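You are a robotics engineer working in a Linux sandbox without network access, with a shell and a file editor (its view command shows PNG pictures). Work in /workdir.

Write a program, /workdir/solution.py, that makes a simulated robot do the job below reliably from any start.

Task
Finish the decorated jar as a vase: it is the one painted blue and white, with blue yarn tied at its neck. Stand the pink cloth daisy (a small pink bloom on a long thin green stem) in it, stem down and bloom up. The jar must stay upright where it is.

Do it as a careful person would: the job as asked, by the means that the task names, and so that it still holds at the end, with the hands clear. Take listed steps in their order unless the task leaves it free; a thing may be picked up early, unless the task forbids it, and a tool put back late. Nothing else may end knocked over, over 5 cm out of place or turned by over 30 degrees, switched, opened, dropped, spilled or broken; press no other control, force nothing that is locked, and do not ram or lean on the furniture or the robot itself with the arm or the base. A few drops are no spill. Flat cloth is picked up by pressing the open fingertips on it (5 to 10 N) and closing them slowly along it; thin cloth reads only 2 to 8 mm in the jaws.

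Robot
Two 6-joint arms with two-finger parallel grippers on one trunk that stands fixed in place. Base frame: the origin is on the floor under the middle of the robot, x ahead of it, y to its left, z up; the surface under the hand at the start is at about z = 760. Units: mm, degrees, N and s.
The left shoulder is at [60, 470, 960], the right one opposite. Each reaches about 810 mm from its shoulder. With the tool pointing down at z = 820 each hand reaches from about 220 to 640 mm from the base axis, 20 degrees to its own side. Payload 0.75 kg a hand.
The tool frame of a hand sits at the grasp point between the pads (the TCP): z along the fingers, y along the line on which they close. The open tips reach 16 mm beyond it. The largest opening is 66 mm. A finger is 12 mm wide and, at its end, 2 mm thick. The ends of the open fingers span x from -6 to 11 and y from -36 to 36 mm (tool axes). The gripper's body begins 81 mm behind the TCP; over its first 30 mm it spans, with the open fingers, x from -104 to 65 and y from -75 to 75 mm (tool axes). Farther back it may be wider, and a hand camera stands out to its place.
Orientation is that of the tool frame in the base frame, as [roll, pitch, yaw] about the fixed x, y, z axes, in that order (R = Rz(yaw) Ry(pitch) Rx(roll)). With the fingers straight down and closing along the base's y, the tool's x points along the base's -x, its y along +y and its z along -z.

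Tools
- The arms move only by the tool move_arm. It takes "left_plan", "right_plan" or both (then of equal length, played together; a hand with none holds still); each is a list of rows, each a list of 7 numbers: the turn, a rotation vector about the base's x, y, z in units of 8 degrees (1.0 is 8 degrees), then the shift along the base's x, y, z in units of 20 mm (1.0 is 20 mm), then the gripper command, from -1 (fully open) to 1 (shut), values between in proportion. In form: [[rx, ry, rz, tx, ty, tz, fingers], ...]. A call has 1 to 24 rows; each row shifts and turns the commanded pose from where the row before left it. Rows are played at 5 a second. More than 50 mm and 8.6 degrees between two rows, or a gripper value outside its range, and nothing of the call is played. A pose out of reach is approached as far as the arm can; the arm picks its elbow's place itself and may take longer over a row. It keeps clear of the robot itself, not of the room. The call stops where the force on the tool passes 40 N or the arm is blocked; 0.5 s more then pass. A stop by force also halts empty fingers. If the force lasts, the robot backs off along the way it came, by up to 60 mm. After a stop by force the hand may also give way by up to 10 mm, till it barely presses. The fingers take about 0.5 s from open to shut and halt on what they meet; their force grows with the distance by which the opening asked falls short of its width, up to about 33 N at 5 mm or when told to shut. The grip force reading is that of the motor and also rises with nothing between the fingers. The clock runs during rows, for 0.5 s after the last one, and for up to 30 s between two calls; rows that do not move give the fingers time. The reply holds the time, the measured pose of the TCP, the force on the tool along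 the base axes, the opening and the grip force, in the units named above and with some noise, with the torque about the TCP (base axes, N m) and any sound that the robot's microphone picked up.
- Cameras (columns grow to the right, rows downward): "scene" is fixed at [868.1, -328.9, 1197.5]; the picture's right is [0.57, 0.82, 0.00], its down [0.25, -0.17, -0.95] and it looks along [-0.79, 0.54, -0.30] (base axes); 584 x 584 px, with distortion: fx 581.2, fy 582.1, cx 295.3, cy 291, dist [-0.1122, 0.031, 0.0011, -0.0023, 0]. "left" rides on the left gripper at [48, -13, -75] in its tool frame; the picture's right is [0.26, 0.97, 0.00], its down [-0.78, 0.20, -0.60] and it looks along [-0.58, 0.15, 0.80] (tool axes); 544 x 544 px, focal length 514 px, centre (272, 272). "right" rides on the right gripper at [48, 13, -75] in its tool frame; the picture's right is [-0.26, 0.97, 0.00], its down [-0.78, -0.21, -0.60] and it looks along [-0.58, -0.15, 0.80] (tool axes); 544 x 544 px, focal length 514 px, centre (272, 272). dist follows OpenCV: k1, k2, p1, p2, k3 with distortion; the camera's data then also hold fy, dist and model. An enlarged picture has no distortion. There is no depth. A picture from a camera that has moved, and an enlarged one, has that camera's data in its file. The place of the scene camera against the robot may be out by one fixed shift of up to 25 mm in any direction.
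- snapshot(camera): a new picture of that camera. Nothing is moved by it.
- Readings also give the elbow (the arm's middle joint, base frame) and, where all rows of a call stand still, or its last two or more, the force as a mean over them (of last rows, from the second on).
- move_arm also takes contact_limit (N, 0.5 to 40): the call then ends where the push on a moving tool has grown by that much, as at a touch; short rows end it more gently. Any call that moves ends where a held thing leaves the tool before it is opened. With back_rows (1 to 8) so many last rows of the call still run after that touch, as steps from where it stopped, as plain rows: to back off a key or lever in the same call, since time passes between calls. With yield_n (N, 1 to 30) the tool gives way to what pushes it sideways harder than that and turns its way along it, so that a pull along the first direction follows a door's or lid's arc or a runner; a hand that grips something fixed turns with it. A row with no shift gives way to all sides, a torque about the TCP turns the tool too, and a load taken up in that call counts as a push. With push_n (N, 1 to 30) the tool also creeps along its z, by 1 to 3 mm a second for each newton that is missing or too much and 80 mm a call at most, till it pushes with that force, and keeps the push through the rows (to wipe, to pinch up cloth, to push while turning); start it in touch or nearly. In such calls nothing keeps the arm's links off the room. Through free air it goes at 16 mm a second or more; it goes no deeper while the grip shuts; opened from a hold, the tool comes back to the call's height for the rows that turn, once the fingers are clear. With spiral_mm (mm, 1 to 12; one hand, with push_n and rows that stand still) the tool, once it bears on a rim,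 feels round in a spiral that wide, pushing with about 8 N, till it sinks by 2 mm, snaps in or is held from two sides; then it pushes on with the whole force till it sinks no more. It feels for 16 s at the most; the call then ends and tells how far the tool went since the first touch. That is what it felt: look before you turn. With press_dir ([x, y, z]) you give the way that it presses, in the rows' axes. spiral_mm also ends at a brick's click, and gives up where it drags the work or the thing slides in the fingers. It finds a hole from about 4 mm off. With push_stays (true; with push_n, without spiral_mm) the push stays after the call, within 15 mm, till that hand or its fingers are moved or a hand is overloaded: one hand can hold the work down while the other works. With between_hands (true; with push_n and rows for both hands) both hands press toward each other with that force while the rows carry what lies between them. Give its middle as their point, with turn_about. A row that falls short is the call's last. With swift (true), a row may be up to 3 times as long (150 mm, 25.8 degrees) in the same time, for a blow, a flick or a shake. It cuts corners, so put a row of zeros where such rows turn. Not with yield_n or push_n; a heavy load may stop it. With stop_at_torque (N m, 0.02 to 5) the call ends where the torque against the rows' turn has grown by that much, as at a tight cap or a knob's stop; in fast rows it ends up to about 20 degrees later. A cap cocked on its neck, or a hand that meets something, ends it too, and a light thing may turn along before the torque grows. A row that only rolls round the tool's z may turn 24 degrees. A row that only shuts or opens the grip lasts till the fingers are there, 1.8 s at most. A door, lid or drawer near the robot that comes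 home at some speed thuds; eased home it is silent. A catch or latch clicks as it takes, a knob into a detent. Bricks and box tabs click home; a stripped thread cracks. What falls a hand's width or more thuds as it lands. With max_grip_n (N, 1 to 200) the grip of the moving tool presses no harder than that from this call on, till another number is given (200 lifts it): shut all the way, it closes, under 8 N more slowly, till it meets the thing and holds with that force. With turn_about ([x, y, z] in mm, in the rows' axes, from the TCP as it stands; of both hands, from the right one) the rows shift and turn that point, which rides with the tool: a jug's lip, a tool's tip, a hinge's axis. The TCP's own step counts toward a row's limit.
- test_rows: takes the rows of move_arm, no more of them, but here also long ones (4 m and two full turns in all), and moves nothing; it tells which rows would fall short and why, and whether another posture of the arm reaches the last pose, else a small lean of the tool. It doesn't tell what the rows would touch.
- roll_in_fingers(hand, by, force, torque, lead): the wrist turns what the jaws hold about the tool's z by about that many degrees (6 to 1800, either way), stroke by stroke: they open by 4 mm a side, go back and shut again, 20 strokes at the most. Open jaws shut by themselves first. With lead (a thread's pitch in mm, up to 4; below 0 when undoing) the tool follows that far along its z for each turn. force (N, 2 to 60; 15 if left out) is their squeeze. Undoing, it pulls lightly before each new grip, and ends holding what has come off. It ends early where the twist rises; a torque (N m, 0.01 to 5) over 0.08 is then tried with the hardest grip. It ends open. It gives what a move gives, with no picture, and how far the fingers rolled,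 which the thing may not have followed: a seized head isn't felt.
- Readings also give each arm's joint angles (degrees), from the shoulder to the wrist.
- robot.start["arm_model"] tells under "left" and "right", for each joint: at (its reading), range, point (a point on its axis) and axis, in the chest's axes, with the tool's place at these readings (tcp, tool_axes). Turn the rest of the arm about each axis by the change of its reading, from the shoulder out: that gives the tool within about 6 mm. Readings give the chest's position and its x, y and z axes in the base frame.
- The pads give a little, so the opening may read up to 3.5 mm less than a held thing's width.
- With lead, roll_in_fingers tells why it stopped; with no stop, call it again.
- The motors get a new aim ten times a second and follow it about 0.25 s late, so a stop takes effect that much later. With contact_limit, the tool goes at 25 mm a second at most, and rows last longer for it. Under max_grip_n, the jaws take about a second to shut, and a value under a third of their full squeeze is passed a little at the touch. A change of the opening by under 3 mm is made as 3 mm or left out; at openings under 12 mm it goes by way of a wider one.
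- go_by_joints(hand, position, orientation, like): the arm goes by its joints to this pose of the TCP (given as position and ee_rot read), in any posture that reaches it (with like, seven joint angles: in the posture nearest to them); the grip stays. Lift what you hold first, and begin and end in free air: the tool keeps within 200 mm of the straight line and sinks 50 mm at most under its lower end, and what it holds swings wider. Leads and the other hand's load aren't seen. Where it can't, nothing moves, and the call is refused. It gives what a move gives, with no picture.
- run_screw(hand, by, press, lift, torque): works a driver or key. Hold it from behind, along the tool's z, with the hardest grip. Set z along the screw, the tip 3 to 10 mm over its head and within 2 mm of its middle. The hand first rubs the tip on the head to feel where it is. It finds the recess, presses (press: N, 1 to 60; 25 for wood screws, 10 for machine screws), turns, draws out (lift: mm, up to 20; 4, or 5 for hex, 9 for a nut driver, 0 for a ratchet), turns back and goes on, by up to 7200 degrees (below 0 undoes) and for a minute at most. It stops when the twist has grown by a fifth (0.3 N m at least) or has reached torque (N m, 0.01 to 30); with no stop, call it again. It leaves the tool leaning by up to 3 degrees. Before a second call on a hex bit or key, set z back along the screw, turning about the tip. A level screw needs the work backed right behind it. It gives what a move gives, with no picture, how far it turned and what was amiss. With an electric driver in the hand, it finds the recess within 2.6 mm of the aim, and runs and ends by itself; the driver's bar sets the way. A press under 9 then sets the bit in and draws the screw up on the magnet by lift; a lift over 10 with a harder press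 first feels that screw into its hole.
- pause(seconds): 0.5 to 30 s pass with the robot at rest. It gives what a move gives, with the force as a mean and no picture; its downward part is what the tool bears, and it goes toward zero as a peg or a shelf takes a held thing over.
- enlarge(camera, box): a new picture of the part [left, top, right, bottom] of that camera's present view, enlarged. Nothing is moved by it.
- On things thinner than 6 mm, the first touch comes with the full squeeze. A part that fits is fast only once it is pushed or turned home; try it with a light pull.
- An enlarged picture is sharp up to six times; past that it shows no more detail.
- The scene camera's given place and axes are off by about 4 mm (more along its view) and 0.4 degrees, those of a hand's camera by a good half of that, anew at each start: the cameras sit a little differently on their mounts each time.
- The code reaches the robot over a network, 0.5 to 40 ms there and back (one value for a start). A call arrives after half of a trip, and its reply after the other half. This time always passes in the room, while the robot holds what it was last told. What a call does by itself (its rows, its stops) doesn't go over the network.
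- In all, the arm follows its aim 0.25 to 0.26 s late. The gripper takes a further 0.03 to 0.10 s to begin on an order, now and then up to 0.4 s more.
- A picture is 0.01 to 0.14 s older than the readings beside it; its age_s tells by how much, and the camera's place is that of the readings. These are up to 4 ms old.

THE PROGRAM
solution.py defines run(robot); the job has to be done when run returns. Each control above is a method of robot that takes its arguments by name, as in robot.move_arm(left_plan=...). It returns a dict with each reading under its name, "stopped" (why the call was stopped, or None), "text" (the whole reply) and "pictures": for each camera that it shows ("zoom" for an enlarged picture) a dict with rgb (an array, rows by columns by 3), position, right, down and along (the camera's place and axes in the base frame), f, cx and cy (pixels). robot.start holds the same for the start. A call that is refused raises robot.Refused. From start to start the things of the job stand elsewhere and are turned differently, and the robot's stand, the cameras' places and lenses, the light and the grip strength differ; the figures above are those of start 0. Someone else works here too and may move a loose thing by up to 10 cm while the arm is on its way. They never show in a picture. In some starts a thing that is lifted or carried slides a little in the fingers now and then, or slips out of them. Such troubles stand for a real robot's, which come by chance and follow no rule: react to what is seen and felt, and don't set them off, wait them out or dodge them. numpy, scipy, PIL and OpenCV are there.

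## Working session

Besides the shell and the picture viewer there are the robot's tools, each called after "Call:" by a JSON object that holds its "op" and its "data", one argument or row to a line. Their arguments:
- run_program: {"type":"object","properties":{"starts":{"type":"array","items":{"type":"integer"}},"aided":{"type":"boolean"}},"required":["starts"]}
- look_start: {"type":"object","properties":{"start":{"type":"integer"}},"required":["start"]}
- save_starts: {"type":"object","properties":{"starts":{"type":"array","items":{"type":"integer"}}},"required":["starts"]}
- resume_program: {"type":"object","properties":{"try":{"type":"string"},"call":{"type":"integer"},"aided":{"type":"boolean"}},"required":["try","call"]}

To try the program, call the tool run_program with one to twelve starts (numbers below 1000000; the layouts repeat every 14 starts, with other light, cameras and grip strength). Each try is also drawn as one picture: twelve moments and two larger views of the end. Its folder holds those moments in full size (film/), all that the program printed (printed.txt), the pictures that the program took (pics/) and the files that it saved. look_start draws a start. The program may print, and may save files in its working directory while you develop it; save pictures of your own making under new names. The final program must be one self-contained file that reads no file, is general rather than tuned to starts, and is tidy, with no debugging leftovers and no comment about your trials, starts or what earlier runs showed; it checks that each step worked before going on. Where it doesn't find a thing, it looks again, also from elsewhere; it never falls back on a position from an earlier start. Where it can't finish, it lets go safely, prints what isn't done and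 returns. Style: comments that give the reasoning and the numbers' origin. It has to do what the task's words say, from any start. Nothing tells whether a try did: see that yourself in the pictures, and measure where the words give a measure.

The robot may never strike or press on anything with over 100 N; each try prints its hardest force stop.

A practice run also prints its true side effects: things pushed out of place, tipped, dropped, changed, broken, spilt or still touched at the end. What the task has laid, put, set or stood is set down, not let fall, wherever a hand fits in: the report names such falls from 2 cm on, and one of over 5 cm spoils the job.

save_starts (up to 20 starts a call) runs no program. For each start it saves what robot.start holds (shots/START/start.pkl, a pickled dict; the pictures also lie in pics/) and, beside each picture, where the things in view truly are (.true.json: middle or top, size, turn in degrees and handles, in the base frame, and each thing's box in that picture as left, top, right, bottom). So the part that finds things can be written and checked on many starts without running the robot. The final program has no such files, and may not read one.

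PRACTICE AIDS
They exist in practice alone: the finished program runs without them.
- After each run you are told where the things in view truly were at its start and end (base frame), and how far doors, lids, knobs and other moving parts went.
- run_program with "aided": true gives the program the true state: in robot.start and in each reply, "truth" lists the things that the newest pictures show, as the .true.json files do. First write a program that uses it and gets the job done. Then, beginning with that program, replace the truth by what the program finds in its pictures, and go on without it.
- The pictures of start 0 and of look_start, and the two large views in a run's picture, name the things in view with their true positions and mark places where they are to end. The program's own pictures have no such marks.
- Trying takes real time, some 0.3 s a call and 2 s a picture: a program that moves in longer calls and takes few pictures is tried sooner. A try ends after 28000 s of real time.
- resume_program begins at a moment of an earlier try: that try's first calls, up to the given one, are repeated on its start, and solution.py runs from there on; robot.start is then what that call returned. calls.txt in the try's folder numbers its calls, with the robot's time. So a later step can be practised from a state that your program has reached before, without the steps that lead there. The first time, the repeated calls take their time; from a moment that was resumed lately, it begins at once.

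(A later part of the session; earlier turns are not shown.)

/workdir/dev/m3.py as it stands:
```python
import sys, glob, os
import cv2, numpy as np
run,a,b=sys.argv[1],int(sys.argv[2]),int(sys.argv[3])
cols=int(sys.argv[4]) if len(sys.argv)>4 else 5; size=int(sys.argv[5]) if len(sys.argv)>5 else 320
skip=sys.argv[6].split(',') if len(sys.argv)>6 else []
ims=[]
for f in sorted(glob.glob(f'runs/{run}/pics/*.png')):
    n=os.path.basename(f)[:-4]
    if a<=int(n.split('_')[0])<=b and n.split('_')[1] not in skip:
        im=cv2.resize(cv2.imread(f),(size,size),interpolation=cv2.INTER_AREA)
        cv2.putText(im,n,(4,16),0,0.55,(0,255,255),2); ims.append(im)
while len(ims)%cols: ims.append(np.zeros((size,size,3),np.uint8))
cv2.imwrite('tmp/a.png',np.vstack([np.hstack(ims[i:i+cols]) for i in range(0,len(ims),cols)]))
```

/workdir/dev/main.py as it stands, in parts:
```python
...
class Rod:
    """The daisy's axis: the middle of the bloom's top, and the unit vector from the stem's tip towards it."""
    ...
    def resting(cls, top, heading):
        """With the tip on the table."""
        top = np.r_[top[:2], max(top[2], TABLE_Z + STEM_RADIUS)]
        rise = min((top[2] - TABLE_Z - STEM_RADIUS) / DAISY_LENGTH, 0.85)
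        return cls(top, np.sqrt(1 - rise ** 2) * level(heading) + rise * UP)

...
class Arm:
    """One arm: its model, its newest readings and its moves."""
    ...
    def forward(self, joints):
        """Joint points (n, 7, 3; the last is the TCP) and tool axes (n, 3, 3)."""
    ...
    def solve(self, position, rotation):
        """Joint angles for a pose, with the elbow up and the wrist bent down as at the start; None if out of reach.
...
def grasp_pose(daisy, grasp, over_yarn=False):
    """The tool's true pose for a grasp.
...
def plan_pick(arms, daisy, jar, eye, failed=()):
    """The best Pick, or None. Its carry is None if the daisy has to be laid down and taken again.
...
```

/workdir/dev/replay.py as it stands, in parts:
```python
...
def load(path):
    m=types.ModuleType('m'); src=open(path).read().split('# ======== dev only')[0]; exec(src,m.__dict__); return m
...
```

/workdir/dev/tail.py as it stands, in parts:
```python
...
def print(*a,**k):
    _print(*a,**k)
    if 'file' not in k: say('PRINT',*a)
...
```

Call:
{"op": "run_program", "data": {
  "starts": [528,529,530,531,532,533,534,535,536,537,538,539]
}}

```text
start 528: the program ran to its end; ended at 72 s after 82 calls; force stops 0; side effects: none; picture: runs/036_start528/film.png
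truly, at the start (base frame, mm): cloth daisy middle [370.0, 247.0, 781.0], turned -93.0 degrees; leaf-patterned jar middle [472.0, -84.0, 827.0], turned -82.0 degrees; length of yarn middle [358.0, 28.0, 710.0]
truly, at the end (base frame, mm): cloth daisy middle [469.0, -86.0, 869.0], turned -62.0 degrees; leaf-patterned jar middle [472.0, -84.0, 827.0], turned -82.0 degrees; length of yarn middle [358.0, 28.0, 710.0]; banding wheel head middle [680.0, 320.0, 814.0], turned to -0.0 degrees (shut 0.0, open 360.0)
truly, parts that move: banding wheel head turns from 0 (shut) to 360 (open) degrees: -0 at the start, -0 to -0 on the way, -0 at the end
The daisy stands in the jar.

start 529: the program ran to its end; ended at 83 s after 95 calls; force stops 0; side effects: none; picture: runs/036_start529/film.png
truly, at the start (base frame, mm): cloth daisy middle [443.0, 162.0, 781.0], turned -106.0 degrees; leaf-patterned jar middle [503.0, -88.0, 827.0], turned -121.0 degrees; length of yarn middle [468.0, 69.0, 762.0]
truly, at the end (base frame, mm): cloth daisy middle [503.0, -92.0, 869.0], turned -35.0 degrees; leaf-patterned jar middle [503.0, -88.0, 827.0], turned -121.0 degrees; length of yarn middle [468.0, 69.0, 762.0]
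truly, parts that move: banding wheel head turns from 0 (shut) to 360 (open) degrees: -0 at the start, -0 to -0 on the way, -0 at the end
The daisy stands in the jar.

start 530: the program ran to its end; ended at 80 s after 85 calls; force stops 0; side effects: none; picture: runs/036_start530/film.png
truly, at the start (base frame, mm): cloth daisy middle [361.0, 141.0, 775.0], turned -168.0 degrees; leaf-patterned jar middle [468.0, -87.0, 827.0], turned -109.0 degrees; length of yarn middle [401.0, 55.0, 732.0]
truly, at the end (base frame, mm): cloth daisy middle [465.0, -88.0, 868.0], turned -72.0 degrees; leaf-patterned jar middle [468.0, -87.0, 827.0], turned -109.0 degrees; length of yarn middle [401.0, 54.0, 732.0]; banding wheel head middle [680.0, 270.0, 814.0], turned to -0.0 degrees (shut 0.0, open 360.0); banding wheel middle [680.0, 270.0, 781.0], turned -90.0 degrees
truly, parts that move: banding wheel head turns from 0 (shut) to 360 (open) degrees: -0 at the start, -0 to -0 on the way, -0 at the end
The daisy stands in the jar.

start 531: the program ran to its end; ended at 93 s after 111 calls; force stops 0; side effects: none; picture: runs/036_start531/film.png
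truly, at the start (base frame, mm): cloth daisy middle [427.0, -12.0, 781.0], turned 146.0 degrees; leaf-patterned jar middle [479.0, -318.0, 827.0], turned 106.0 degrees; banding wheel head middle [630.0, 120.0, 814.0], turned to -0.0 degrees (shut 0.0, open 360.0)
truly, at the end (base frame, mm): cloth daisy middle [478.0, -298.0, 858.0], turned 81.0 degrees; leaf-patterned jar middle [479.0, -318.0, 827.0], turned 106.0 degrees; length of yarn middle [618.0, -401.0, 767.0]
truly, parts that move: banding wheel head turns from 0 (shut) to 360 (open) degrees: -0 at the start, -0 to -0 on the way, -0 at the end
Trouble: the daisy is no longer where it was seen
The daisy stands in the jar.

start 532: the program ran to its end; ended at 79 s after 89 calls; force stops 0; side effects: none; picture: runs/036_start532/film.png
truly, at the start (base frame, mm): cloth daisy middle [455.0, 115.0, 781.0], turned 91.0 degrees; leaf-patterned jar middle [405.0, -64.0, 827.0], turned -32.0 degrees; banding wheel head middle [630.0, 320.0, 814.0], turned to -0.0 degrees (shut 0.0, open 360.0); square glass jar middle [565.0, 495.0, 822.0], turned -90.0 degrees; banding wheel middle [630.0, 320.0, 781.0], turned -90.0 degrees
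truly, at the end (base frame, mm): cloth daisy middle [405.0, -67.0, 869.0], turned -17.0 degrees; leaf-patterned jar middle [405.0, -64.0, 827.0], turned -32.0 degrees
truly, parts that move: banding wheel head turns from 0 (shut) to 360 (open) degrees: -0 at the start, -0 to -0 on the way, -0 at the end
The daisy stands in the jar.

start 533: the program ran to its end; ended at 68 s after 80 calls; force stops 0; side effects: none; picture: runs/036_start533/film.png
truly, at the start (base frame, mm): cloth daisy middle [404.0, 233.0, 781.0], turned -93.0 degrees; leaf-patterned jar middle [536.0, -87.0, 827.0], turned 67.0 degrees
truly, at the end (base frame, mm): cloth daisy middle [531.0, -89.0, 868.0], turned -64.0 degrees; leaf-patterned jar middle [536.0, -87.0, 827.0], turned 67.0 degrees; length of yarn middle [592.0, -238.0, 767.0]; banding wheel head middle [630.0, 320.0, 814.0], turned to -0.0 degrees (shut 0.0, open 360.0)
truly, parts that move: banding wheel head turns from 0 (shut) to 360 (open) degrees: -0 at the start, -0 to -0 on the way, -0 at the end; white tea light button slides from 0 (shut) to 2 (open) mm: -0 at the start, -0 to -0 on the way, -0 at the end
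The daisy stands in the jar.

start 534: the program ran to its end; ended at 81 s after 89 calls; force stops 0; side effects: none; picture: runs/036_start534/film.png
truly, at the start (base frame, mm): cloth daisy middle [216.0, -702.0, 781.0], turned -162.0 degrees; leaf-patterned jar middle [34.0, -927.0, 827.0], turned 44.0 degrees
truly, at the end (base frame, mm): cloth daisy middle [34.0, -930.0, 868.0], turned -169.0 degrees; leaf-patterned jar middle [34.0, -927.0, 827.0], turned 44.0 degrees; length of yarn middle [27.0, -1088.0, 767.0]; banding wheel head middle [420.0, -1030.0, 814.0], turned to -0.0 degrees (shut 0.0, open 360.0); banding wheel middle [420.0, -1030.0, 781.0], turned -180.0 degrees; blue paint pot lid middle [345.0, -1205.0, 818.0], turned -170.0 degrees
truly, parts that move: banding wheel head turns from 0 (shut) to 360 (open) degrees: -0 at the start, -0 to -0 on the way, -0 at the end
The daisy stands in the jar.

start 535: the program ran to its end; ended at 69 s after 82 calls; force stops 0; side effects: none; picture: runs/036_start535/film.png
truly, at the start (base frame, mm): cloth daisy middle [390.0, 196.0, 780.0], turned -137.0 degrees; leaf-patterned jar middle [545.0, 79.0, 827.0], turned 99.0 degrees; banding wheel head middle [630.0, 520.0, 814.0], turned to -0.0 degrees (shut 0.0, open 360.0); length of yarn middle [465.0, 102.0, 767.0]; banding wheel middle [630.0, 520.0, 781.0], turned -90.0 degrees
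truly, at the end (base frame, mm): cloth daisy middle [540.0, 76.0, 869.0], turned -76.0 degrees; leaf-patterned jar middle [546.0, 79.0, 827.0], turned 99.0 degrees; length of yarn middle [465.0, 102.0, 767.0]
truly, parts that move: banding wheel head turns from 0 (shut) to 360 (open) degrees: -0 at the start, -0 to -0 on the way, -0 at the end; white tea light button slides from 0 (shut) to 2 (open) mm: -0 at the start, -0 to -0 on the way, -0 at the end
The daisy stands in the jar.

start 536: the program ran to its end; ended at 77 s after 93 calls; force stops 0; side effects: none; picture: runs/036_start536/film.png
truly, at the start (base frame, mm): cloth daisy middle [406.0, 242.0, 781.0], turned -35.0 degrees; leaf-patterned jar middle [411.0, -44.0, 827.0], turned 176.0 degrees; length of yarn middle [536.0, 58.0, 767.0]
truly, at the end (base frame, mm): cloth daisy middle [407.0, -45.0, 869.0], turned -105.0 degrees; leaf-patterned jar middle [411.0, -44.0, 827.0], turned 176.0 degrees; length of yarn middle [536.0, 58.0, 767.0]
truly, parts that move: banding wheel head turns from 0 (shut) to 360 (open) degrees: -0 at the start, -0 to -0 on the way, -0 at the end
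The daisy stands in the jar.

start 537: the program ran to its end; ended at 77 s after 83 calls; force stops 0; side effects: none; picture: runs/036_start537/film.png
truly, at the start (base frame, mm): cloth daisy middle [377.0, 164.0, 781.0], turned -150.0 degrees; leaf-patterned jar middle [488.0, -59.0, 827.0], turned -97.0 degrees; length of yarn middle [396.0, 74.0, 752.0]
truly, at the end (base frame, mm): cloth daisy middle [486.0, -58.0, 869.0], turned -74.0 degrees; leaf-patterned jar middle [488.0, -59.0, 827.0], turned -97.0 degrees; length of yarn middle [396.0, 74.0, 752.0]; banding wheel head middle [630.0, 320.0, 814.0], turned to -0.0 degrees (shut 0.0, open 360.0); banding wheel middle [630.0, 320.0, 781.0], turned -90.0 degrees
truly, parts that move: banding wheel head turns from 0 (shut) to 360 (open) degrees: -0 at the start, -0 to -0 on the way, -0 at the end
The daisy stands in the jar.

start 538: the program ran to its end; ended at 156 s after 183 calls; force stops 8, the hardest at 40 N; side effects: jar was pushed out of place; picture: runs/036_start538/film.png
truly, at the start (base frame, mm): cloth daisy middle [498.0, 105.0, 781.0], turned 75.0 degrees; leaf-patterned jar middle [458.0, -85.0, 827.0], turned 63.0 degrees; length of yarn middle [487.0, -241.0, 708.0]
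truly, at the end (base frame, mm): cloth daisy middle [368.0, -104.0, 869.0], turned -93.0 degrees; leaf-patterned jar middle [372.0, -103.0, 827.0], turned 79.0 degrees; length of yarn middle [477.0, -243.0, 709.0]
truly, parts that move: banding wheel head turns from 0 (shut) to 360 (open) degrees: -0 at the start, -0 to -0 on the way, -0 at the end
Trouble: the daisy is no longer where it was seen
Trouble: the left arm stopped in row 8 (left hand): the force on the tool passed its limit at 40 N (the readings are from after the stop); the commanded pose is now the measured one
Trouble: the left arm stopped in row 3 (left hand): the force on the tool passed its limit at 40 N (the readings are from after the stop); the commanded pose is now the measured one
Trouble: the left arm stopped in row 1 (left hand): the force on the tool passed its limit at 40 N (the readings are from after the stop); the commanded pose is now the measured one
The daisy stands in the jar.

start 539: the program ran to its end; ended at 70 s after 80 calls; force stops 0; side effects: none; picture: runs/036_start539/film.png
truly, at the start (base frame, mm): cloth daisy middle [419.0, 75.0, 781.0], turned 98.0 degrees; leaf-patterned jar middle [443.0, -114.0, 827.0], turned 1.0 degrees; length of yarn middle [327.0, -226.0, 767.0]; banding wheel head middle [630.0, 220.0, 814.0], turned to -0.0 degrees (shut 0.0, open 360.0); square glass jar middle [565.0, 395.0, 822.0], turned -90.0 degrees
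truly, at the end (base frame, mm): cloth daisy middle [439.0, -118.0, 868.0], turned -34.0 degrees; leaf-patterned jar middle [443.0, -114.0, 827.0], turned 1.0 degrees; length of yarn middle [327.0, -226.0, 767.0]
truly, parts that move: banding wheel head turns from 0 (shut) to 360 (open) degrees: -0 at the start, -0 to -0 on the way, -0 at the end
The daisy stands in the jar.
```

View /workdir/runs/036_start538/film.png

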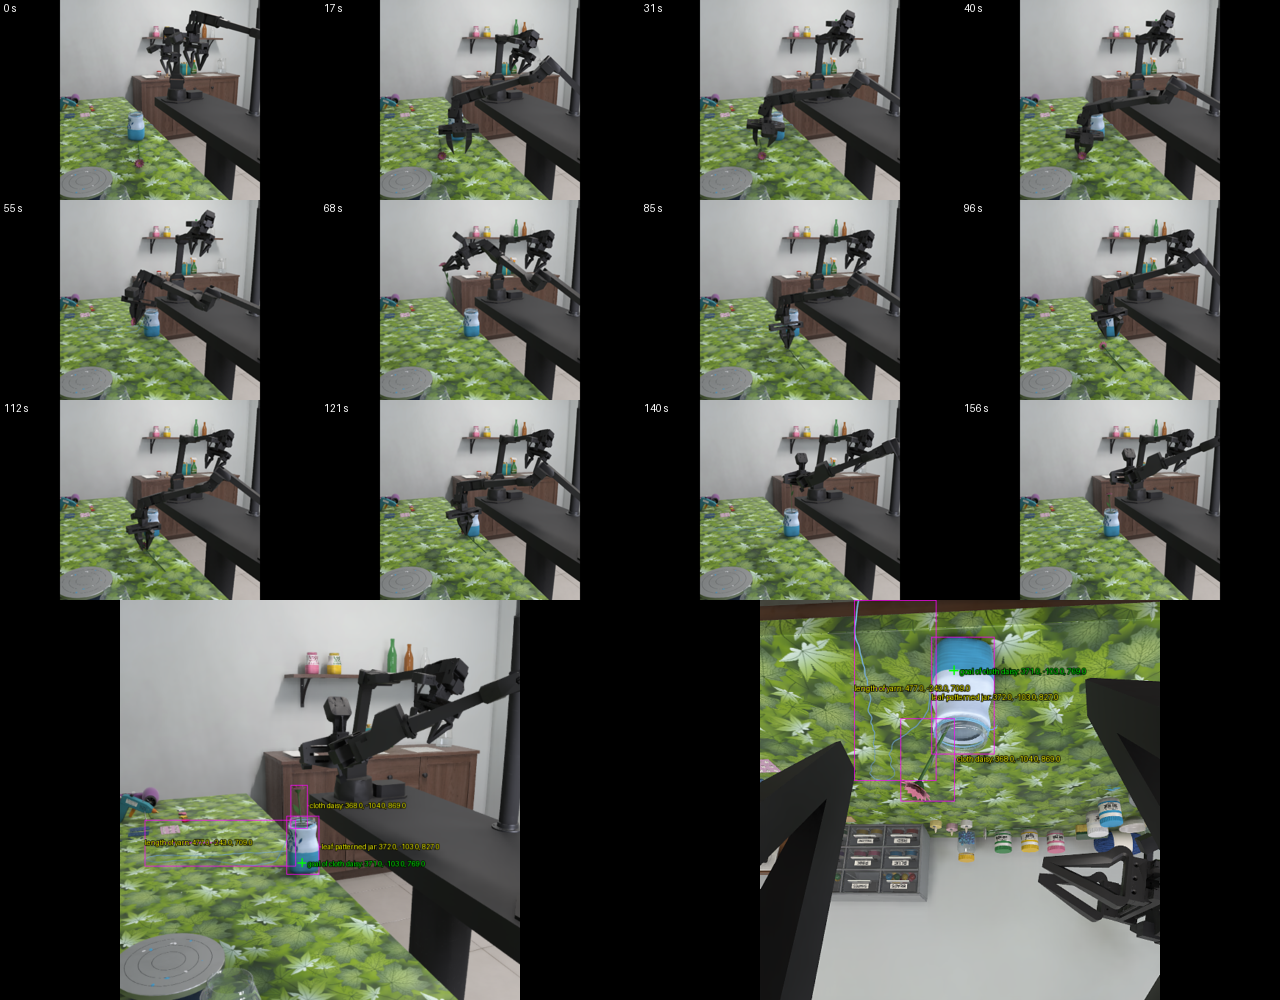

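```bash
cd /workdir && cut -c1-150 runs/036_start538/calls.txt | awk '{printf "%s | ", $0} NR%6==0{print ""}'; python3 dev/m3.py 036_start538 0 75 7 230
```

```text
1 1.5 s pause | 2 1.5 s snapshot | 3 1.9 s snapshot | 4 2.4 s snapshot | 5 2.9 s enlarge | 6 3.3 s enlarge | 
7 3.6 s enlarge | 8 6.4 s move_arm | 9 10.7 s move_arm | 10 11.7 s pause | 11 11.7 s snapshot | 12 11.8 s snapshot | 
13 12.0 s snapshot | 14 12.6 s enlarge | 15 12.6 s enlarge | 16 14.8 s move_arm | 17 15.7 s move_arm | 18 16.7 s pause | 
19 16.8 s snapshot | 20 16.8 s snapshot | 21 17.0 s enlarge | 22 18.9 s move_arm | 23 19.9 s pause | 24 19.9 s snapshot | 
25 19.9 s snapshot | 26 20.2 s snapshot | 27 20.4 s enlarge | 28 20.5 s enlarge | 29 20.6 s enlarge | 30 22.4 s move_arm | 
31 24.1 s move_arm | 32 25.1 s pause | 33 25.1 s snapshot | 34 25.2 s snapshot | 35 25.5 s snapshot | 36 26.2 s enlarge | 
37 26.3 s enlarge | 38 26.3 s enlarge | 39 28.6 s move_arm | 40 29.6 s move_arm | 41 30.6 s pause | 42 30.6 s snapshot | 
43 30.6 s snapshot | 44 30.9 s enlarge | 45 32.4 s move_arm | 46 33.3 s move_arm | 47 34.3 s pause | 48 34.3 s snapshot | 
49 34.4 s snapshot | 50 34.6 s enlarge | 51 35.6 s move_arm | 52 37.5 s move_arm | 53 38.7 s move_arm | 54 39.6 s move_arm | 
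55 40.5 s move_arm | 56 41.5 s move_arm | 57 44.0 s move_arm | 58 46.1 s move_arm | 59 47.1 s pause | 60 47.1 s snapshot | 
61 47.1 s snapshot | 62 47.5 s enlarge | 63 48.6 s pause | 64 48.6 s snapshot | 65 48.6 s snapshot | 66 50.7 s move_arm | 
67 52.7 s move_arm | 68 54.6 s go_by_joints | 69 56.9 s pause | 70 56.9 s snapshot | 71 56.9 s snapshot | 72 59.1 s move_arm | 
73 60.2 s move_arm | 74 61.4 s go_by_joints | 75 62.5 s pause | 76 62.5 s snapshot | 77 62.5 s snapshot | 78 64.5 s move_arm | 
79 68.0 s move_arm | 80 68.7 s move_arm | 81 69.3 s go_by_joints | 82 71.1 s pause | 83 71.1 s snapshot | 84 71.1 s snapshot | 
85 75.4 s move_arm | 86 78.6 s move_arm | 87 79.6 s pause | 88 79.6 s snapshot | 89 79.6 s snapshot | 90 82.8 s move_arm | 
91 83.7 s move_arm | 92 85.0 s move_arm | 93 87.0 s move_arm | 94 89.3 s move_arm | 95 90.3 s pause | 96 90.3 s snapshot | 
97 90.3 s snapshot | 98 90.7 s snapshot | 99 90.9 s enlarge | 100 91.2 s enlarge | 101 91.3 s enlarge | 102 91.5 s enlarge | 
103 91.7 s enlarge | 104 91.8 s enlarge | 105 92.1 s enlarge | 106 93.5 s move_arm | 107 95.2 s move_arm | 108 96.2 s pause | 
109 96.2 s snapshot | 110 96.2 s snapshot | 111 96.7 s snapshot | 112 97.4 s enlarge | 113 97.5 s enlarge | 114 99.5 s move_arm | 
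115 100.8 s move_arm | 116 101.8 s pause | 117 101.8 s snapshot | 118 101.9 s snapshot | 119 102.3 s enlarge | 120 103.8 s move_arm | 
121 104.7 s move_arm | 122 105.7 s pause | 123 105.7 s snapshot | 124 105.8 s snapshot | 125 106.1 s enlarge | 126 107.2 s move_arm | 
127 109.8 s move_arm | 128 110.9 s move_arm | 129 111.8 s move_arm | 130 112.7 s move_arm | 131 113.7 s move_arm | 132 116.4 s move_arm | 
133 118.9 s move_arm | 134 119.9 s pause | 135 119.9 s snapshot | 136 120.0 s snapshot | 137 120.3 s enlarge | 138 120.4 s snapshot | 
139 121.5 s pause | 140 121.5 s snapshot | 141 121.5 s snapshot | 142 125.2 s move_arm | 143 128.7 s move_arm | 144 128.7 s snapshot | 
145 129.7 s pause | 146 129.8 s snapshot | 147 129.8 s snapshot | 148 129.8 s enlarge | 149 132.0 s move_arm | 150 132.9 s move_arm | 
151 133.8 s move_arm | 152 134.7 s move_arm | 153 134.7 s snapshot | 154 135.8 s pause | 155 135.8 s snapshot | 156 135.8 s snapshot | 
157 135.9 s enlarge | 158 135.9 s enlarge | 159 138.0 s move_arm | 160 139.1 s move_arm | 161 139.1 s snapshot | 162 140.2 s pause | 
163 140.2 s snapshot | 164 140.2 s snapshot | 165 140.2 s enlarge | 166 140.3 s enlarge | 167 142.4 s move_arm | 168 142.4 s snapshot | 
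169 143.4 s pause | 170 143.5 s snapshot | 171 143.5 s snapshot | 172 143.5 s enlarge | 173 143.6 s enlarge | 174 145.5 s move_arm | 
175 146.8 s move_arm | 176 148.9 s move_arm | 177 151.6 s move_arm | 178 154.6 s move_arm | 179 155.6 s pause | 180 155.6 s snapshot | 
181 155.6 s snapshot | 182 155.7 s enlarge | 183 155.7 s enlarge | 
```

View /workdir/tmp/a.png

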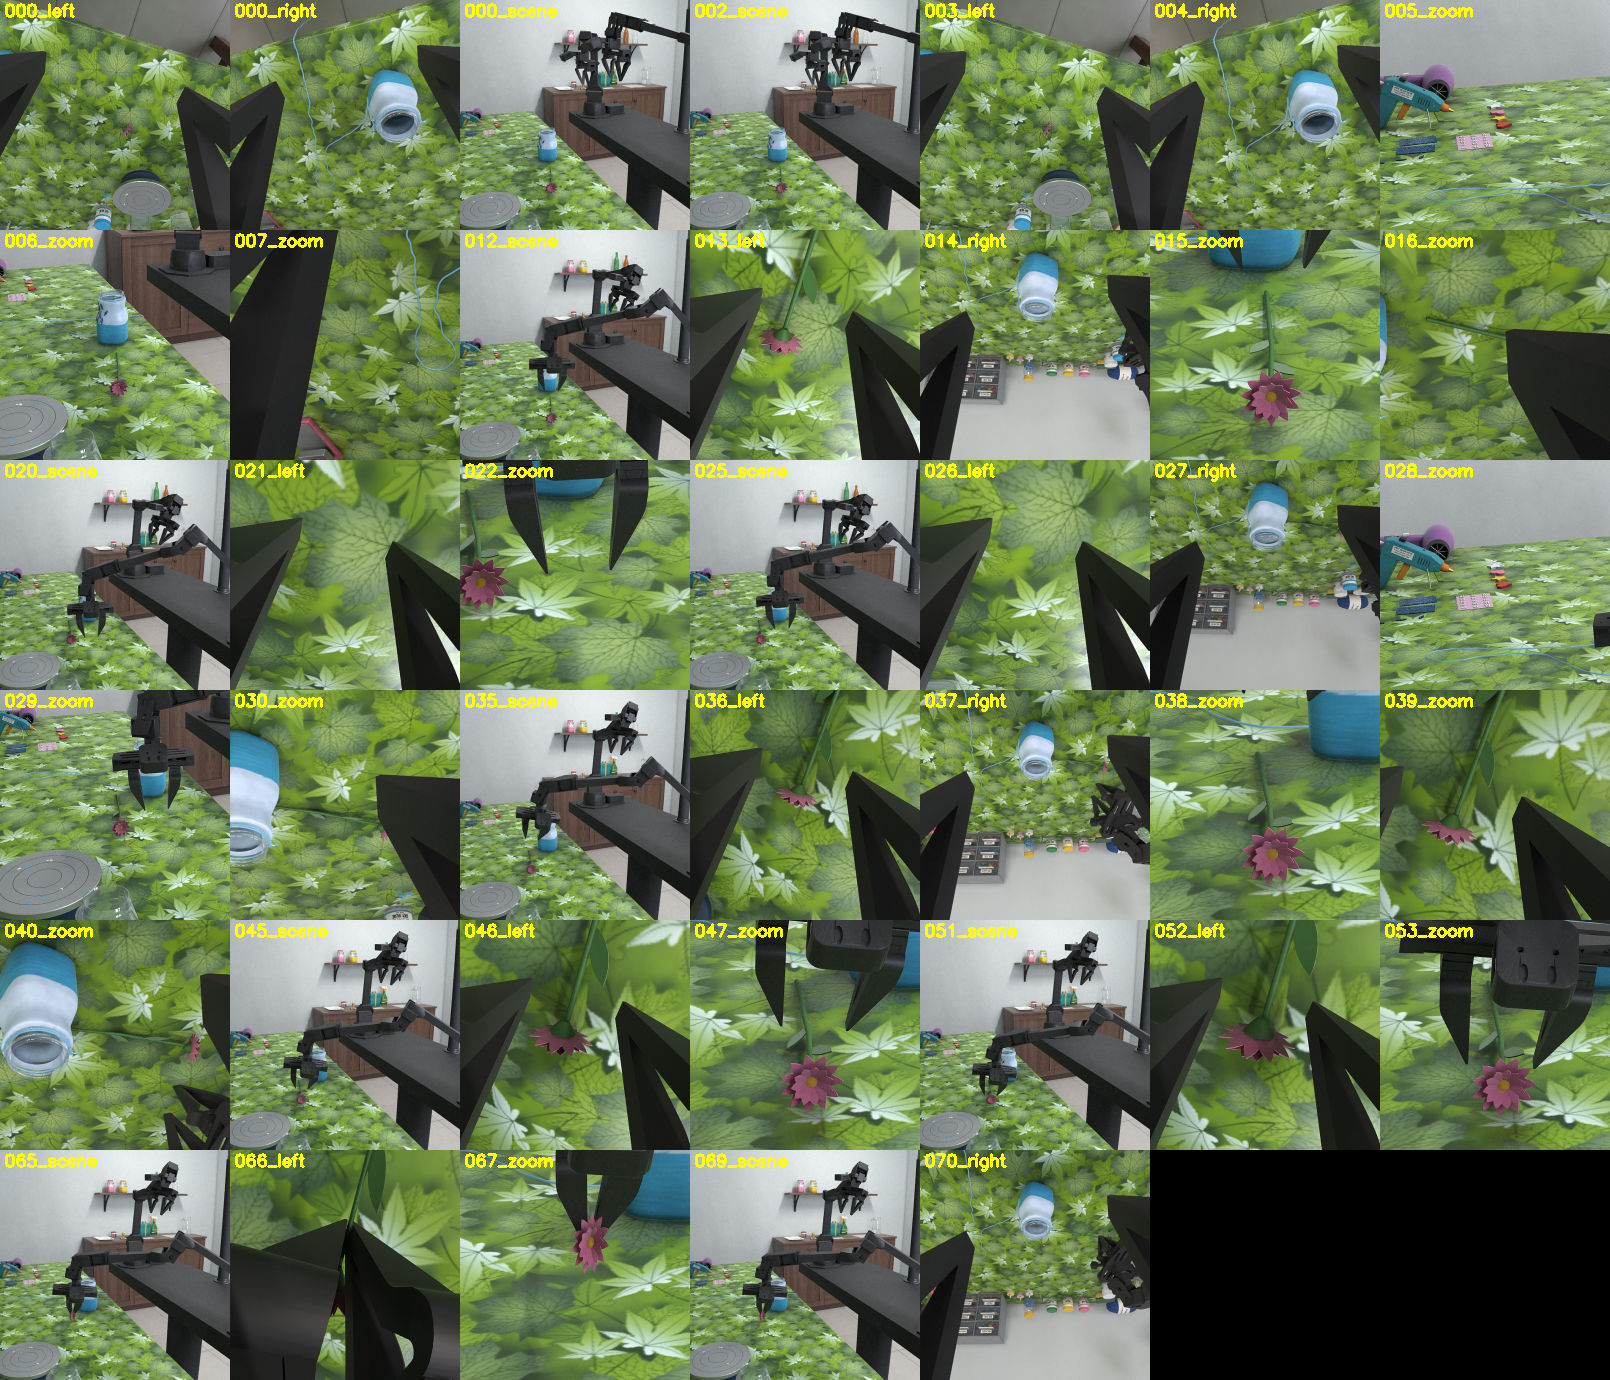

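```bash
cd /workdir && cp solution.py dev/final_035.py && cat > solution.py <<'E'
import pickle
def run(robot):
    s=robot.start
    print({k[5:]:v for k,v in s.items() if k.startswith('left_') and k[5:] in('position','ee_rot','joint angles','wrist_force','elbow')}, s.get('stopped'))
    print(s.get('text','').split('\n')[0][:300], list(s.keys())[-6:])
    robot.snapshot(camera='scene')
    pickle.dump(s,open('s.pkl','wb'))
E
```

```text
(no output)
```

Call:
{"op": "resume_program", "data": {
  "try": "036_start538",
  "call": 63,
  "aided": true
}}

```text
start 538: the program ran to its end; ended at 49 s after 1 calls; force stops 0; side effects: daisy is still touched; picture: runs/037_start538/film.png
truly, at the start (base frame, mm): cloth daisy middle [498.0, 105.0, 781.0], turned 75.0 degrees; leaf-patterned jar middle [458.0, -85.0, 827.0], turned 63.0 degrees; length of yarn middle [487.0, -241.0, 708.0]
truly, at the end (base frame, mm): cloth daisy middle [553.0, 19.0, 832.0], turned 83.0 degrees; leaf-patterned jar middle [458.0, -85.0, 827.0], turned 63.0 degrees; banding wheel head middle [730.0, 320.0, 814.0], turned to -0.0 degrees (shut 0.0, open 360.0); banding wheel middle [730.0, 320.0, 781.0], turned -90.0 degrees; blue paint pot lid middle [905.0, 245.0, 818.0], turned -80.0 degrees; blue paint pot middle [905.0, 245.0, 790.0], turned -80.0 degrees; length of yarn middle [487.0, -241.0, 708.0]; square glass jar middle [665.0, 495.0, 822.0], turned -90.0 degrees; old label middle [915.0, 338.0, 809.0], turned 0.0 degrees; square glass jar middle [915.0, 375.0, 822.0], turned -90.0 degrees
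truly, parts that move: banding wheel head turns from 0 (shut) to 360 (open) degrees: -0 at the start, -0 to -0 on the way, -0 at the end
{'position': [569.7, 104.8, 833.6], 'ee_rot': [-173.5, -3.8, -104.3], 'wrist_force': [9.5, -6.6, -5.0], 'joint angles': [35.2, 70.2, 0.0, 14.9, 1.2, 87.6, 111.2], 'elbow': [307.1, 295.9, 1006.0]} None
clock: 48.6 ['right_elbow', 'chest position', 'chest axes', 'truth', 'pictures', 'arm_model']
```

Call:
{"op": "resume_program", "data": {
  "try": "036_start538",
  "call": 66,
  "aided": true
}}

```text
start 538: the program ran to its end; ended at 51 s after 1 calls; force stops 0; side effects: daisy is still touched; picture: runs/038_start538/film.png
truly, at the start (base frame, mm): cloth daisy middle [498.0, 105.0, 781.0], turned 75.0 degrees; leaf-patterned jar middle [458.0, -85.0, 827.0], turned 63.0 degrees; length of yarn middle [487.0, -241.0, 708.0]
truly, at the end (base frame, mm): cloth daisy middle [555.0, 19.0, 836.0], turned 75.0 degrees; leaf-patterned jar middle [458.0, -85.0, 827.0], turned 63.0 degrees; banding wheel head middle [730.0, 320.0, 814.0], turned to -0.0 degrees (shut 0.0, open 360.0); banding wheel middle [730.0, 320.0, 781.0], turned -90.0 degrees; length of yarn middle [487.0, -241.0, 708.0]; square glass jar middle [665.0, 495.0, 822.0], turned -90.0 degrees; white paint pot lid middle [995.0, 235.0, 818.0], turned -98.0 degrees
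truly, parts that move: banding wheel head turns from 0 (shut) to 360 (open) degrees: -0 at the start, -0 to -0 on the way, -0 at the end
{'position': [590.2, 95.5, 897.7], 'ee_rot': [-162.3, 2.0, -111.5], 'wrist_force': [-3.8, 3.8, 3.2], 'joint angles': [37.2, 66.0, 0.0, 12.4, -6.6, 85.1, 105.0], 'elbow': [297.1, 289.2, 1028.0]} None
clock: 50.7 ["left joints allow a turn about the tool's z of", 'chest position', 'chest axes', 'truth', 'pictures', 'arm_model']
```

Call:
{"op": "resume_program", "data": {
  "try": "036_start538",
  "call": 67,
  "aided": true
}}

```text
start 538: the program ran to its end; ended at 53 s after 1 calls; force stops 1, the hardest at 40 N; side effects: jar was pushed out of place; daisy is still touched; picture: runs/039_start538/film.png
truly, at the start (base frame, mm): cloth daisy middle [498.0, 105.0, 781.0], turned 75.0 degrees; leaf-patterned jar middle [458.0, -85.0, 827.0], turned 63.0 degrees; length of yarn middle [487.0, -241.0, 708.0]
truly, at the end (base frame, mm): cloth daisy middle [469.0, -9.0, 823.0], turned 57.0 degrees; leaf-patterned jar middle [373.0, -102.0, 827.0], turned 79.0 degrees; length of yarn middle [478.0, -243.0, 709.0]; banding wheel head middle [730.0, 320.0, 814.0], turned to -0.0 degrees (shut 0.0, open 360.0); banding wheel middle [730.0, 320.0, 781.0], turned -90.0 degrees
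truly, parts that move: banding wheel head turns from 0 (shut) to 360 (open) degrees: -0 at the start, -0 to -0 on the way, -0 at the end
{'position': [532.5, 37.1, 977.7], 'ee_rot': [-156.0, 17.4, -122.9], 'wrist_force': [3.5, -4.5, 7.0], 'joint angles': [49.2, 63.2, 0.0, 5.3, -22.1, 91.6, 98.0], 'elbow': [252.1, 247.2, 1042.0]} stopped in row 8 (left hand): the force on the tool passed its limit at 40 N (the readings are from after the stop); the commanded pose is now the measured one
clock: 52.7 ['chest axes', 'stops so far', 'stopped in row 8 (left hand)', 'truth', 'pictures', 'arm_model']
```

Call:
{"op": "resume_program", "data": {
  "try": "036_start538",
  "call": 68,
  "aided": true
}}

```text
start 538: the program ran to its end; ended at 55 s after 1 calls; force stops 2, the hardest at 40 N; side effects: jar was pushed out of place; daisy is still touched; picture: runs/040_start538/film.png
truly, at the start (base frame, mm): cloth daisy middle [498.0, 105.0, 781.0], turned 75.0 degrees; leaf-patterned jar middle [458.0, -85.0, 827.0], turned 63.0 degrees; length of yarn middle [487.0, -241.0, 708.0]
truly, at the end (base frame, mm): cloth daisy middle [459.0, 0.0, 862.0], turned 57.0 degrees; leaf-patterned jar middle [371.0, -102.0, 827.0], turned 80.0 degrees; banding wheel head middle [730.0, 320.0, 814.0], turned to -0.0 degrees (shut 0.0, open 360.0); length of yarn middle [477.0, -243.0, 709.0]; banding wheel middle [730.0, 320.0, 781.0], turned -90.0 degrees
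truly, parts that move: banding wheel head turns from 0 (shut) to 360 (open) degrees: -0 at the start, -0 to -0 on the way, -0 at the end
{'position': [511.7, 58.6, 953.8], 'ee_rot': [-167.1, 19.5, -125.1], 'wrist_force': [15.9, -18.4, 11.3], 'joint angles': [49.3, 63.0, 0.0, 8.6, -22.0, 99.2, 96.6], 'elbow': [252.1, 247.2, 1043.0]} stopped (left hand): the force on the tool passed its limit at 40 N (the readings are from after the stop); the commanded pose is now the measured one
clock: 54.6 ['chest axes', 'stops so far', 'stopped (left hand)', 'truth', 'pictures', 'arm_model']
```

Call:
{"op": "resume_program", "data": {
  "try": "036_start538",
  "call": 73,
  "aided": true
}}

```text
start 538: the program ran to its end; ended at 60 s after 1 calls; force stops 3, the hardest at 40 N; side effects: jar was pushed out of place; daisy is still touched; picture: runs/041_start538/film.png
truly, at the start (base frame, mm): cloth daisy middle [498.0, 105.0, 781.0], turned 75.0 degrees; leaf-patterned jar middle [458.0, -85.0, 827.0], turned 63.0 degrees; length of yarn middle [487.0, -241.0, 708.0]
truly, at the end (base frame, mm): cloth daisy middle [438.0, 10.0, 903.0], turned 42.0 degrees; leaf-patterned jar middle [372.0, -103.0, 827.0], turned 79.0 degrees; banding wheel head middle [730.0, 320.0, 814.0], turned to -0.0 degrees (shut 0.0, open 360.0); length of yarn middle [477.0, -243.0, 709.0]; banding wheel middle [730.0, 320.0, 781.0], turned -90.0 degrees
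truly, parts that move: banding wheel head turns from 0 (shut) to 360 (open) degrees: -0 at the start, -0 to -0 on the way, -0 at the end
{'position': [499.8, 68.9, 948.8], 'ee_rot': [-177.1, 13.9, -143.6], 'wrist_force': [-2.1, 2.5, 3.8], 'joint angles': [46.8, 61.1, 0.0, 11.5, -13.7, 102.4, 79.3], 'elbow': [259.1, 258.2, 1053.0]} stopped in row 3 (left hand): the force on the tool passed its limit at 40 N (the readings are from after the stop); the commanded pose is now the measured one
clock: 60.2 ['chest axes', 'stops so far', 'stopped in row 3 (left hand)', 'truth', 'pictures', 'arm_model']
```

Call:
{"op": "resume_program", "data": {
  "try": "036_start538",
  "call": 74,
  "aided": true
}}

```text
start 538: the program ran to its end; ended at 61 s after 1 calls; force stops 2, the hardest at 40 N; side effects: jar was pushed out of place; daisy is still touched; picture: runs/042_start538/film.png
truly, at the start (base frame, mm): cloth daisy middle [498.0, 105.0, 781.0], turned 75.0 degrees; leaf-patterned jar middle [458.0, -85.0, 827.0], turned 63.0 degrees; length of yarn middle [487.0, -241.0, 708.0]
truly, at the end (base frame, mm): cloth daisy middle [431.0, 19.0, 871.0], turned 41.0 degrees; leaf-patterned jar middle [372.0, -103.0, 827.0], turned 79.0 degrees; banding wheel head middle [730.0, 320.0, 814.0], turned to -0.0 degrees (shut 0.0, open 360.0); banding wheel middle [730.0, 320.0, 781.0], turned -90.0 degrees; length of yarn middle [477.0, -243.0, 709.0]
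truly, parts that move: banding wheel head turns from 0 (shut) to 360 (open) degrees: -0 at the start, -0 to -0 on the way, -0 at the end
{'position': [490.8, 83.5, 902.9], 'ee_rot': [174.1, 13.4, -145.3], 'wrist_force': [-7.1, 7.9, -7.3], 'joint angles': [46.7, 64.8, 0.0, 13.3, -14.5, 105.5, 78.5], 'elbow': [264.1, 254.2, 1034.0]} stopped (left hand): the force on the tool passed its limit at 40 N (the readings are from after the stop); the commanded pose is now the measured one
clock: 61.4 ['chest axes', 'stops so far', 'stopped (left hand)', 'truth', 'pictures', 'arm_model']
```

Call:
{"op": "resume_program", "data": {
  "try": "036_start538",
  "call": 80,
  "aided": true
}}

```text
start 538: the program ran to its end; ended at 69 s after 1 calls; force stops 3, the hardest at 40 N; side effects: jar was pushed out of place; daisy is still touched; picture: runs/043_start538/film.png
truly, at the start (base frame, mm): cloth daisy middle [498.0, 105.0, 781.0], turned 75.0 degrees; leaf-patterned jar middle [458.0, -85.0, 827.0], turned 63.0 degrees; length of yarn middle [487.0, -241.0, 708.0]
truly, at the end (base frame, mm): cloth daisy middle [480.0, -61.0, 1026.0], turned 28.0 degrees; leaf-patterned jar middle [372.0, -103.0, 827.0], turned 79.0 degrees; length of yarn middle [477.0, -243.0, 709.0]
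truly, parts that move: banding wheel head turns from 0 (shut) to 360 (open) degrees: -0 at the start, -0 to -0 on the way, -0 at the end
{'position': [510.2, -26.5, 1165.9], 'ee_rot': [-146.4, 61.7, -154.2], 'wrist_force': [5.6, -8.9, 8.4], 'joint angles': [59.6, 53.3, 0.0, 5.9, -46.5, 71.2, 59.2], 'elbow': [200.1, 232.2, 1091.0]} stopped in row 1 (left hand): the force on the tool passed its limit at 40 N (the readings are from after the stop); the commanded pose is now the measured one
clock: 68.7 ['chest axes', 'stops so far', 'stopped in row 1 (left hand)', 'truth', 'pictures', 'arm_model']
```

Call:
{"op": "resume_program", "data": {
  "try": "036_start538",
  "call": 81,
  "aided": true
}}

```text
start 538: the program ran to its end; ended at 69 s after 1 calls; force stops 2, the hardest at 40 N; side effects: jar was pushed out of place; daisy is still touched; daisy does not stay where it was left; picture: runs/044_start538/film.png
truly, at the start (base frame, mm): cloth daisy middle [498.0, 105.0, 781.0], turned 75.0 degrees; leaf-patterned jar middle [458.0, -85.0, 827.0], turned 63.0 degrees; length of yarn middle [487.0, -241.0, 708.0]
truly, at the end (base frame, mm): cloth daisy middle [479.0, -56.0, 1017.0], turned 24.0 degrees; leaf-patterned jar middle [372.0, -103.0, 827.0], turned 79.0 degrees; length of yarn middle [477.0, -243.0, 709.0]
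{'position': [511.5, -26.4, 1144.8], 'ee_rot': [-155.3, 61.4, -161.8], 'wrist_force': [11.4, -15.8, 15.4], 'joint angles': [59.6, 53.1, 0.0, 9.2, -46.5, 72.0, 58.3], 'elbow': [200.1, 232.2, 1092.0]} stopped (left hand): the force on the tool passed its limit at 40 N (the readings are from after the stop); the commanded pose is now the measured one
clock: 69.3 ['chest axes', 'stops so far', 'stopped (left hand)', 'truth', 'pictures', 'arm_model']
```

```bash
cd /workdir && cp dev/final_035.py solution.py && cat > dev/e_reach.py <<'E'
import sys,glob,pickle,re; sys.path.insert(0,'/workdir/dev')
import numpy as np
import main as M
np.set_printoptions(precision=1,suppress=True,linewidth=200)
class R: pass
s=pickle.load(open('runs/037_start538/s.pkl','rb')); r=R(); r.start=s
arms=[M.Arm(r,n) for n in('left','right')]; A=arms[0]
_,sh,el,_,wr,_,tcp=A.points
a,b=np.linalg.norm(el-sh),np.linalg.norm(wr-el); print('a,b',a,b,'tool',np.linalg.norm(tcp-wr),'shoulder',sh,'range',A.range.tolist())
def slack(q):
    c,_=A.forward(q); return a+b-np.linalg.norm(c[:,4]-c[:,1],axis=1)
for e in (11,15,20,25,30,35,40,45,50,55,60,70): print(e,slack(np.array([0,0,e,0,0,0.])),end='; ')
print()
d=M.Rod.resting(np.array([572,122,779.5]),79.)
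jar=np.array([458,-85,760.])
p=M.plan_pick(arms,d,jar,np.array([868,600,1197.]))
print(p.cost,p.arm.name,p.grasp,p.hover,p.carry.heading,p.carry.joints[:,2])
pos,rot=M.grasp_pose(d,p.grasp)
for h in (0,80,95):
    q=A.solve(pos+h*M.UP,rot); print(h,pos,q,None if q is None else slack(q))
print(M.Rotation.from_matrix(rot).as_euler('xyz',degrees=True))
print('actual',A.joints,A.position,slack(A.joints))
rows=[]
for f in sorted(glob.glob('runs/0[123]*_start*/log.pkl')):
    if int(f.split('/')[1][:3])<14: continue
    log=pickle.load(open(f,'rb'))
    m={}
    for name,kw,out,tag in log:
        if name=='move_arm':
            n='left' if 'left_plan' in kw else 'right'
            m[tag]=min(m.get(tag,999),out[n+'_joint angles'][3])
    rows.append((min(m.values()),f.split('/')[1],{k:v for k,v in m.items() if v<50}))
for x in sorted(rows,key=lambda x:x[0])[:50]: print(x)
print(len(rows))
E
python3 dev/e_reach.py
```

```text
Traceback (most recent call last):
  File "/workdir/dev/e_reach.py", line 7, in <module>
    arms=[M.Arm(r,n) for n in('left','right')]; A=arms[0]
          ~~~~~^^^^^
  File "/workdir/dev/main.py", line 620, in __init__
    eye, camera = camera_pose(start["pictures"][name])
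                              ~~~~~~~~~~~~~~~~~^^^^^^
KeyError: 'left'
```

```bash
cd /workdir && sed -i "s|r=R(); r.start=s|s['pictures']={n:dict(position=[0,0,0],right=[1,0,0],down=[0,1,0],along=[0,0,1]) for n in ('left','right')}; r=R(); r.start=s|" dev/e_reach.py && python3 dev/e_reach.py
```

```text
a,b 305.83704811549575 299.9430779308797 tool 199.71165455119962 shoulder [ 59.9 470.1 960.1] range [[-175.0, 175.0], [-104.0, 70.0], [2.0, 178.0], [-175.0, 175.0], [-105.0, 126.0], [-175.0, 175.0]]
11 [0.]; 15 [0.3]; 20 [1.8]; 25 [4.4]; 30 [8.1]; 35 [13.]; 40 [19.]; 45 [26.1]; 50 [34.3]; 55 [43.6]; 60 [54.]; 70 [77.9]; 
119.31443025186532 left Grasp(from_top=38, side=-1, tilt=25, roll=-10) [ 33.2  51.7  48.4  17.   64.2 104.3] 330 [44.  67.5 61.4 92.3]
0 [564.8  89.7 782. ] [ 32.2  60.1  47.6  18.6  57.3 100.5] [30.2]
80 [564.8  89.7 782. ] [ 32.2  54.3  43.5  16.9  66.8 103.9] [23.8]
95 [564.8  89.7 782. ] [ 32.2  53.7  41.8  16.7  69.  104.6] [21.4]
[-169.4  -19.9 -105.5]
actual [ 35.2  70.2  14.9   1.2  87.6 111.2] [569.7 104.8 833.6] [0.3]
(7.6, '034_start27', {'pick_up': 7.6, 'lay_down': 39.8})
(13.1, '019_start3', {'pick_up': 42.6, 'bring_over_jar': 13.1})
(28.0, '022_start1', {'pick_up': 38.9, 'bring_over_jar': 40.3, 'lay_down': 28.0})
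(28.2, '024_start21', {'stands': 28.2})
(29.1, '022_start6', {'pick_up': 29.1, 'stands': 46.3, '': 35.5})
(30.2, '022_start3', {'bring_over_jar': 30.2})
(34.1, '024_start22', {'pick_up': 34.1, 'bring_over_jar': 49.5})
(34.3, '019_start5', {'pick_up': 48.3, 'bring_over_jar': 34.3})
(34.6, '024_start17', {'stands': 34.6})
(34.7, '019_start9', {'pick_up': 34.7})
(35.2, '034_start19', {'pick_up': 48.5, 'lay_down': 35.2, 'locate': 45.3})
(36.1, '027_start366', {'stands': 36.1})
(36.2, '027_start352', {'stands': 36.2})
(36.7, '014_start128', {'stands': 36.7})
(38.3, '025_start41', {'pick_up': 38.3})
(38.8, '016_start83', {'pick_up': 38.8})
(39.6, '020_start309', {'bring_over_jar': 39.6})
(39.9, '021_start323', {'bring_over_jar': 39.9})
(39.9, '033_start1', {'bring_over_jar': 39.9, 'stand_in_jar': 48.4})
(40.0, '024_start15', {'bring_over_jar': 40.0, 'stands': 47.5})
(40.0, '024_start26', {'stands': 42.5, 'locate': 40.0})
(40.3, '020_start311', {'pick_up': 40.3})
(40.4, '018_start5', {'locate': 40.4})
(40.5, '016_start85', {'bring_over_jar': 40.5})
(40.5, '022_start4', {'stands': 40.5})
(40.5, '025_start29', {'bring_over_jar': 40.5})
(40.9, '022_start9', {'stands': 40.9})
(41.0, '015_start71', {'bring_over_jar': 41.0})
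(41.1, '021_start319', {'bring_over_jar': 41.1})
(41.2, '022_start8', {'pick_up': 47.7, 'bring_over_jar': 41.4, 'stands': 41.2})
(41.7, '022_start11', {'locate': 41.7})
(41.8, '016_start82', {'stands': 41.8})
(41.9, '023_start1', {'bring_over_jar': 41.9})
(42.4, '024_start24', {'locate': 42.4})
(42.4, '024_start27', {'pick_up': 42.4, 'bring_over_jar': 49.1, 'stands': 46.8})
(42.4, '033_start6', {'pick_up': 43.6, '': 42.4})
(42.6, '015_start82', {'stands': 42.6})
(42.8, '018_start2', {'locate': 42.8})
(42.9, '017_start90', {'pick_up': 42.9, 'bring_over_jar': 49.1})
(43.4, '025_start39', {'bring_over_jar': 43.4})
(43.5, '034_start20', {'pick_up': 43.5})
(43.7, '015_start81', {'bring_over_jar': 43.7})
(44.0, '018_start8', {'locate': 44.0, 'pick_up': 46.7})
(44.1, '020_start305', {'pick_up': 49.9, 'bring_over_jar': 44.1})
(44.1, '026_start333', {'bring_over_jar': 44.1})
(44.6, '034_start15', {'bring_over_jar': 44.6})
(44.8, '025_start36', {'pick_up': 44.8})
(44.8, '026_start330', {'pick_up': 44.8})
(44.8, '033_start11', {'bring_over_jar': 44.8})
(44.9, '015_start78', {'pick_up': 44.9})
165
```

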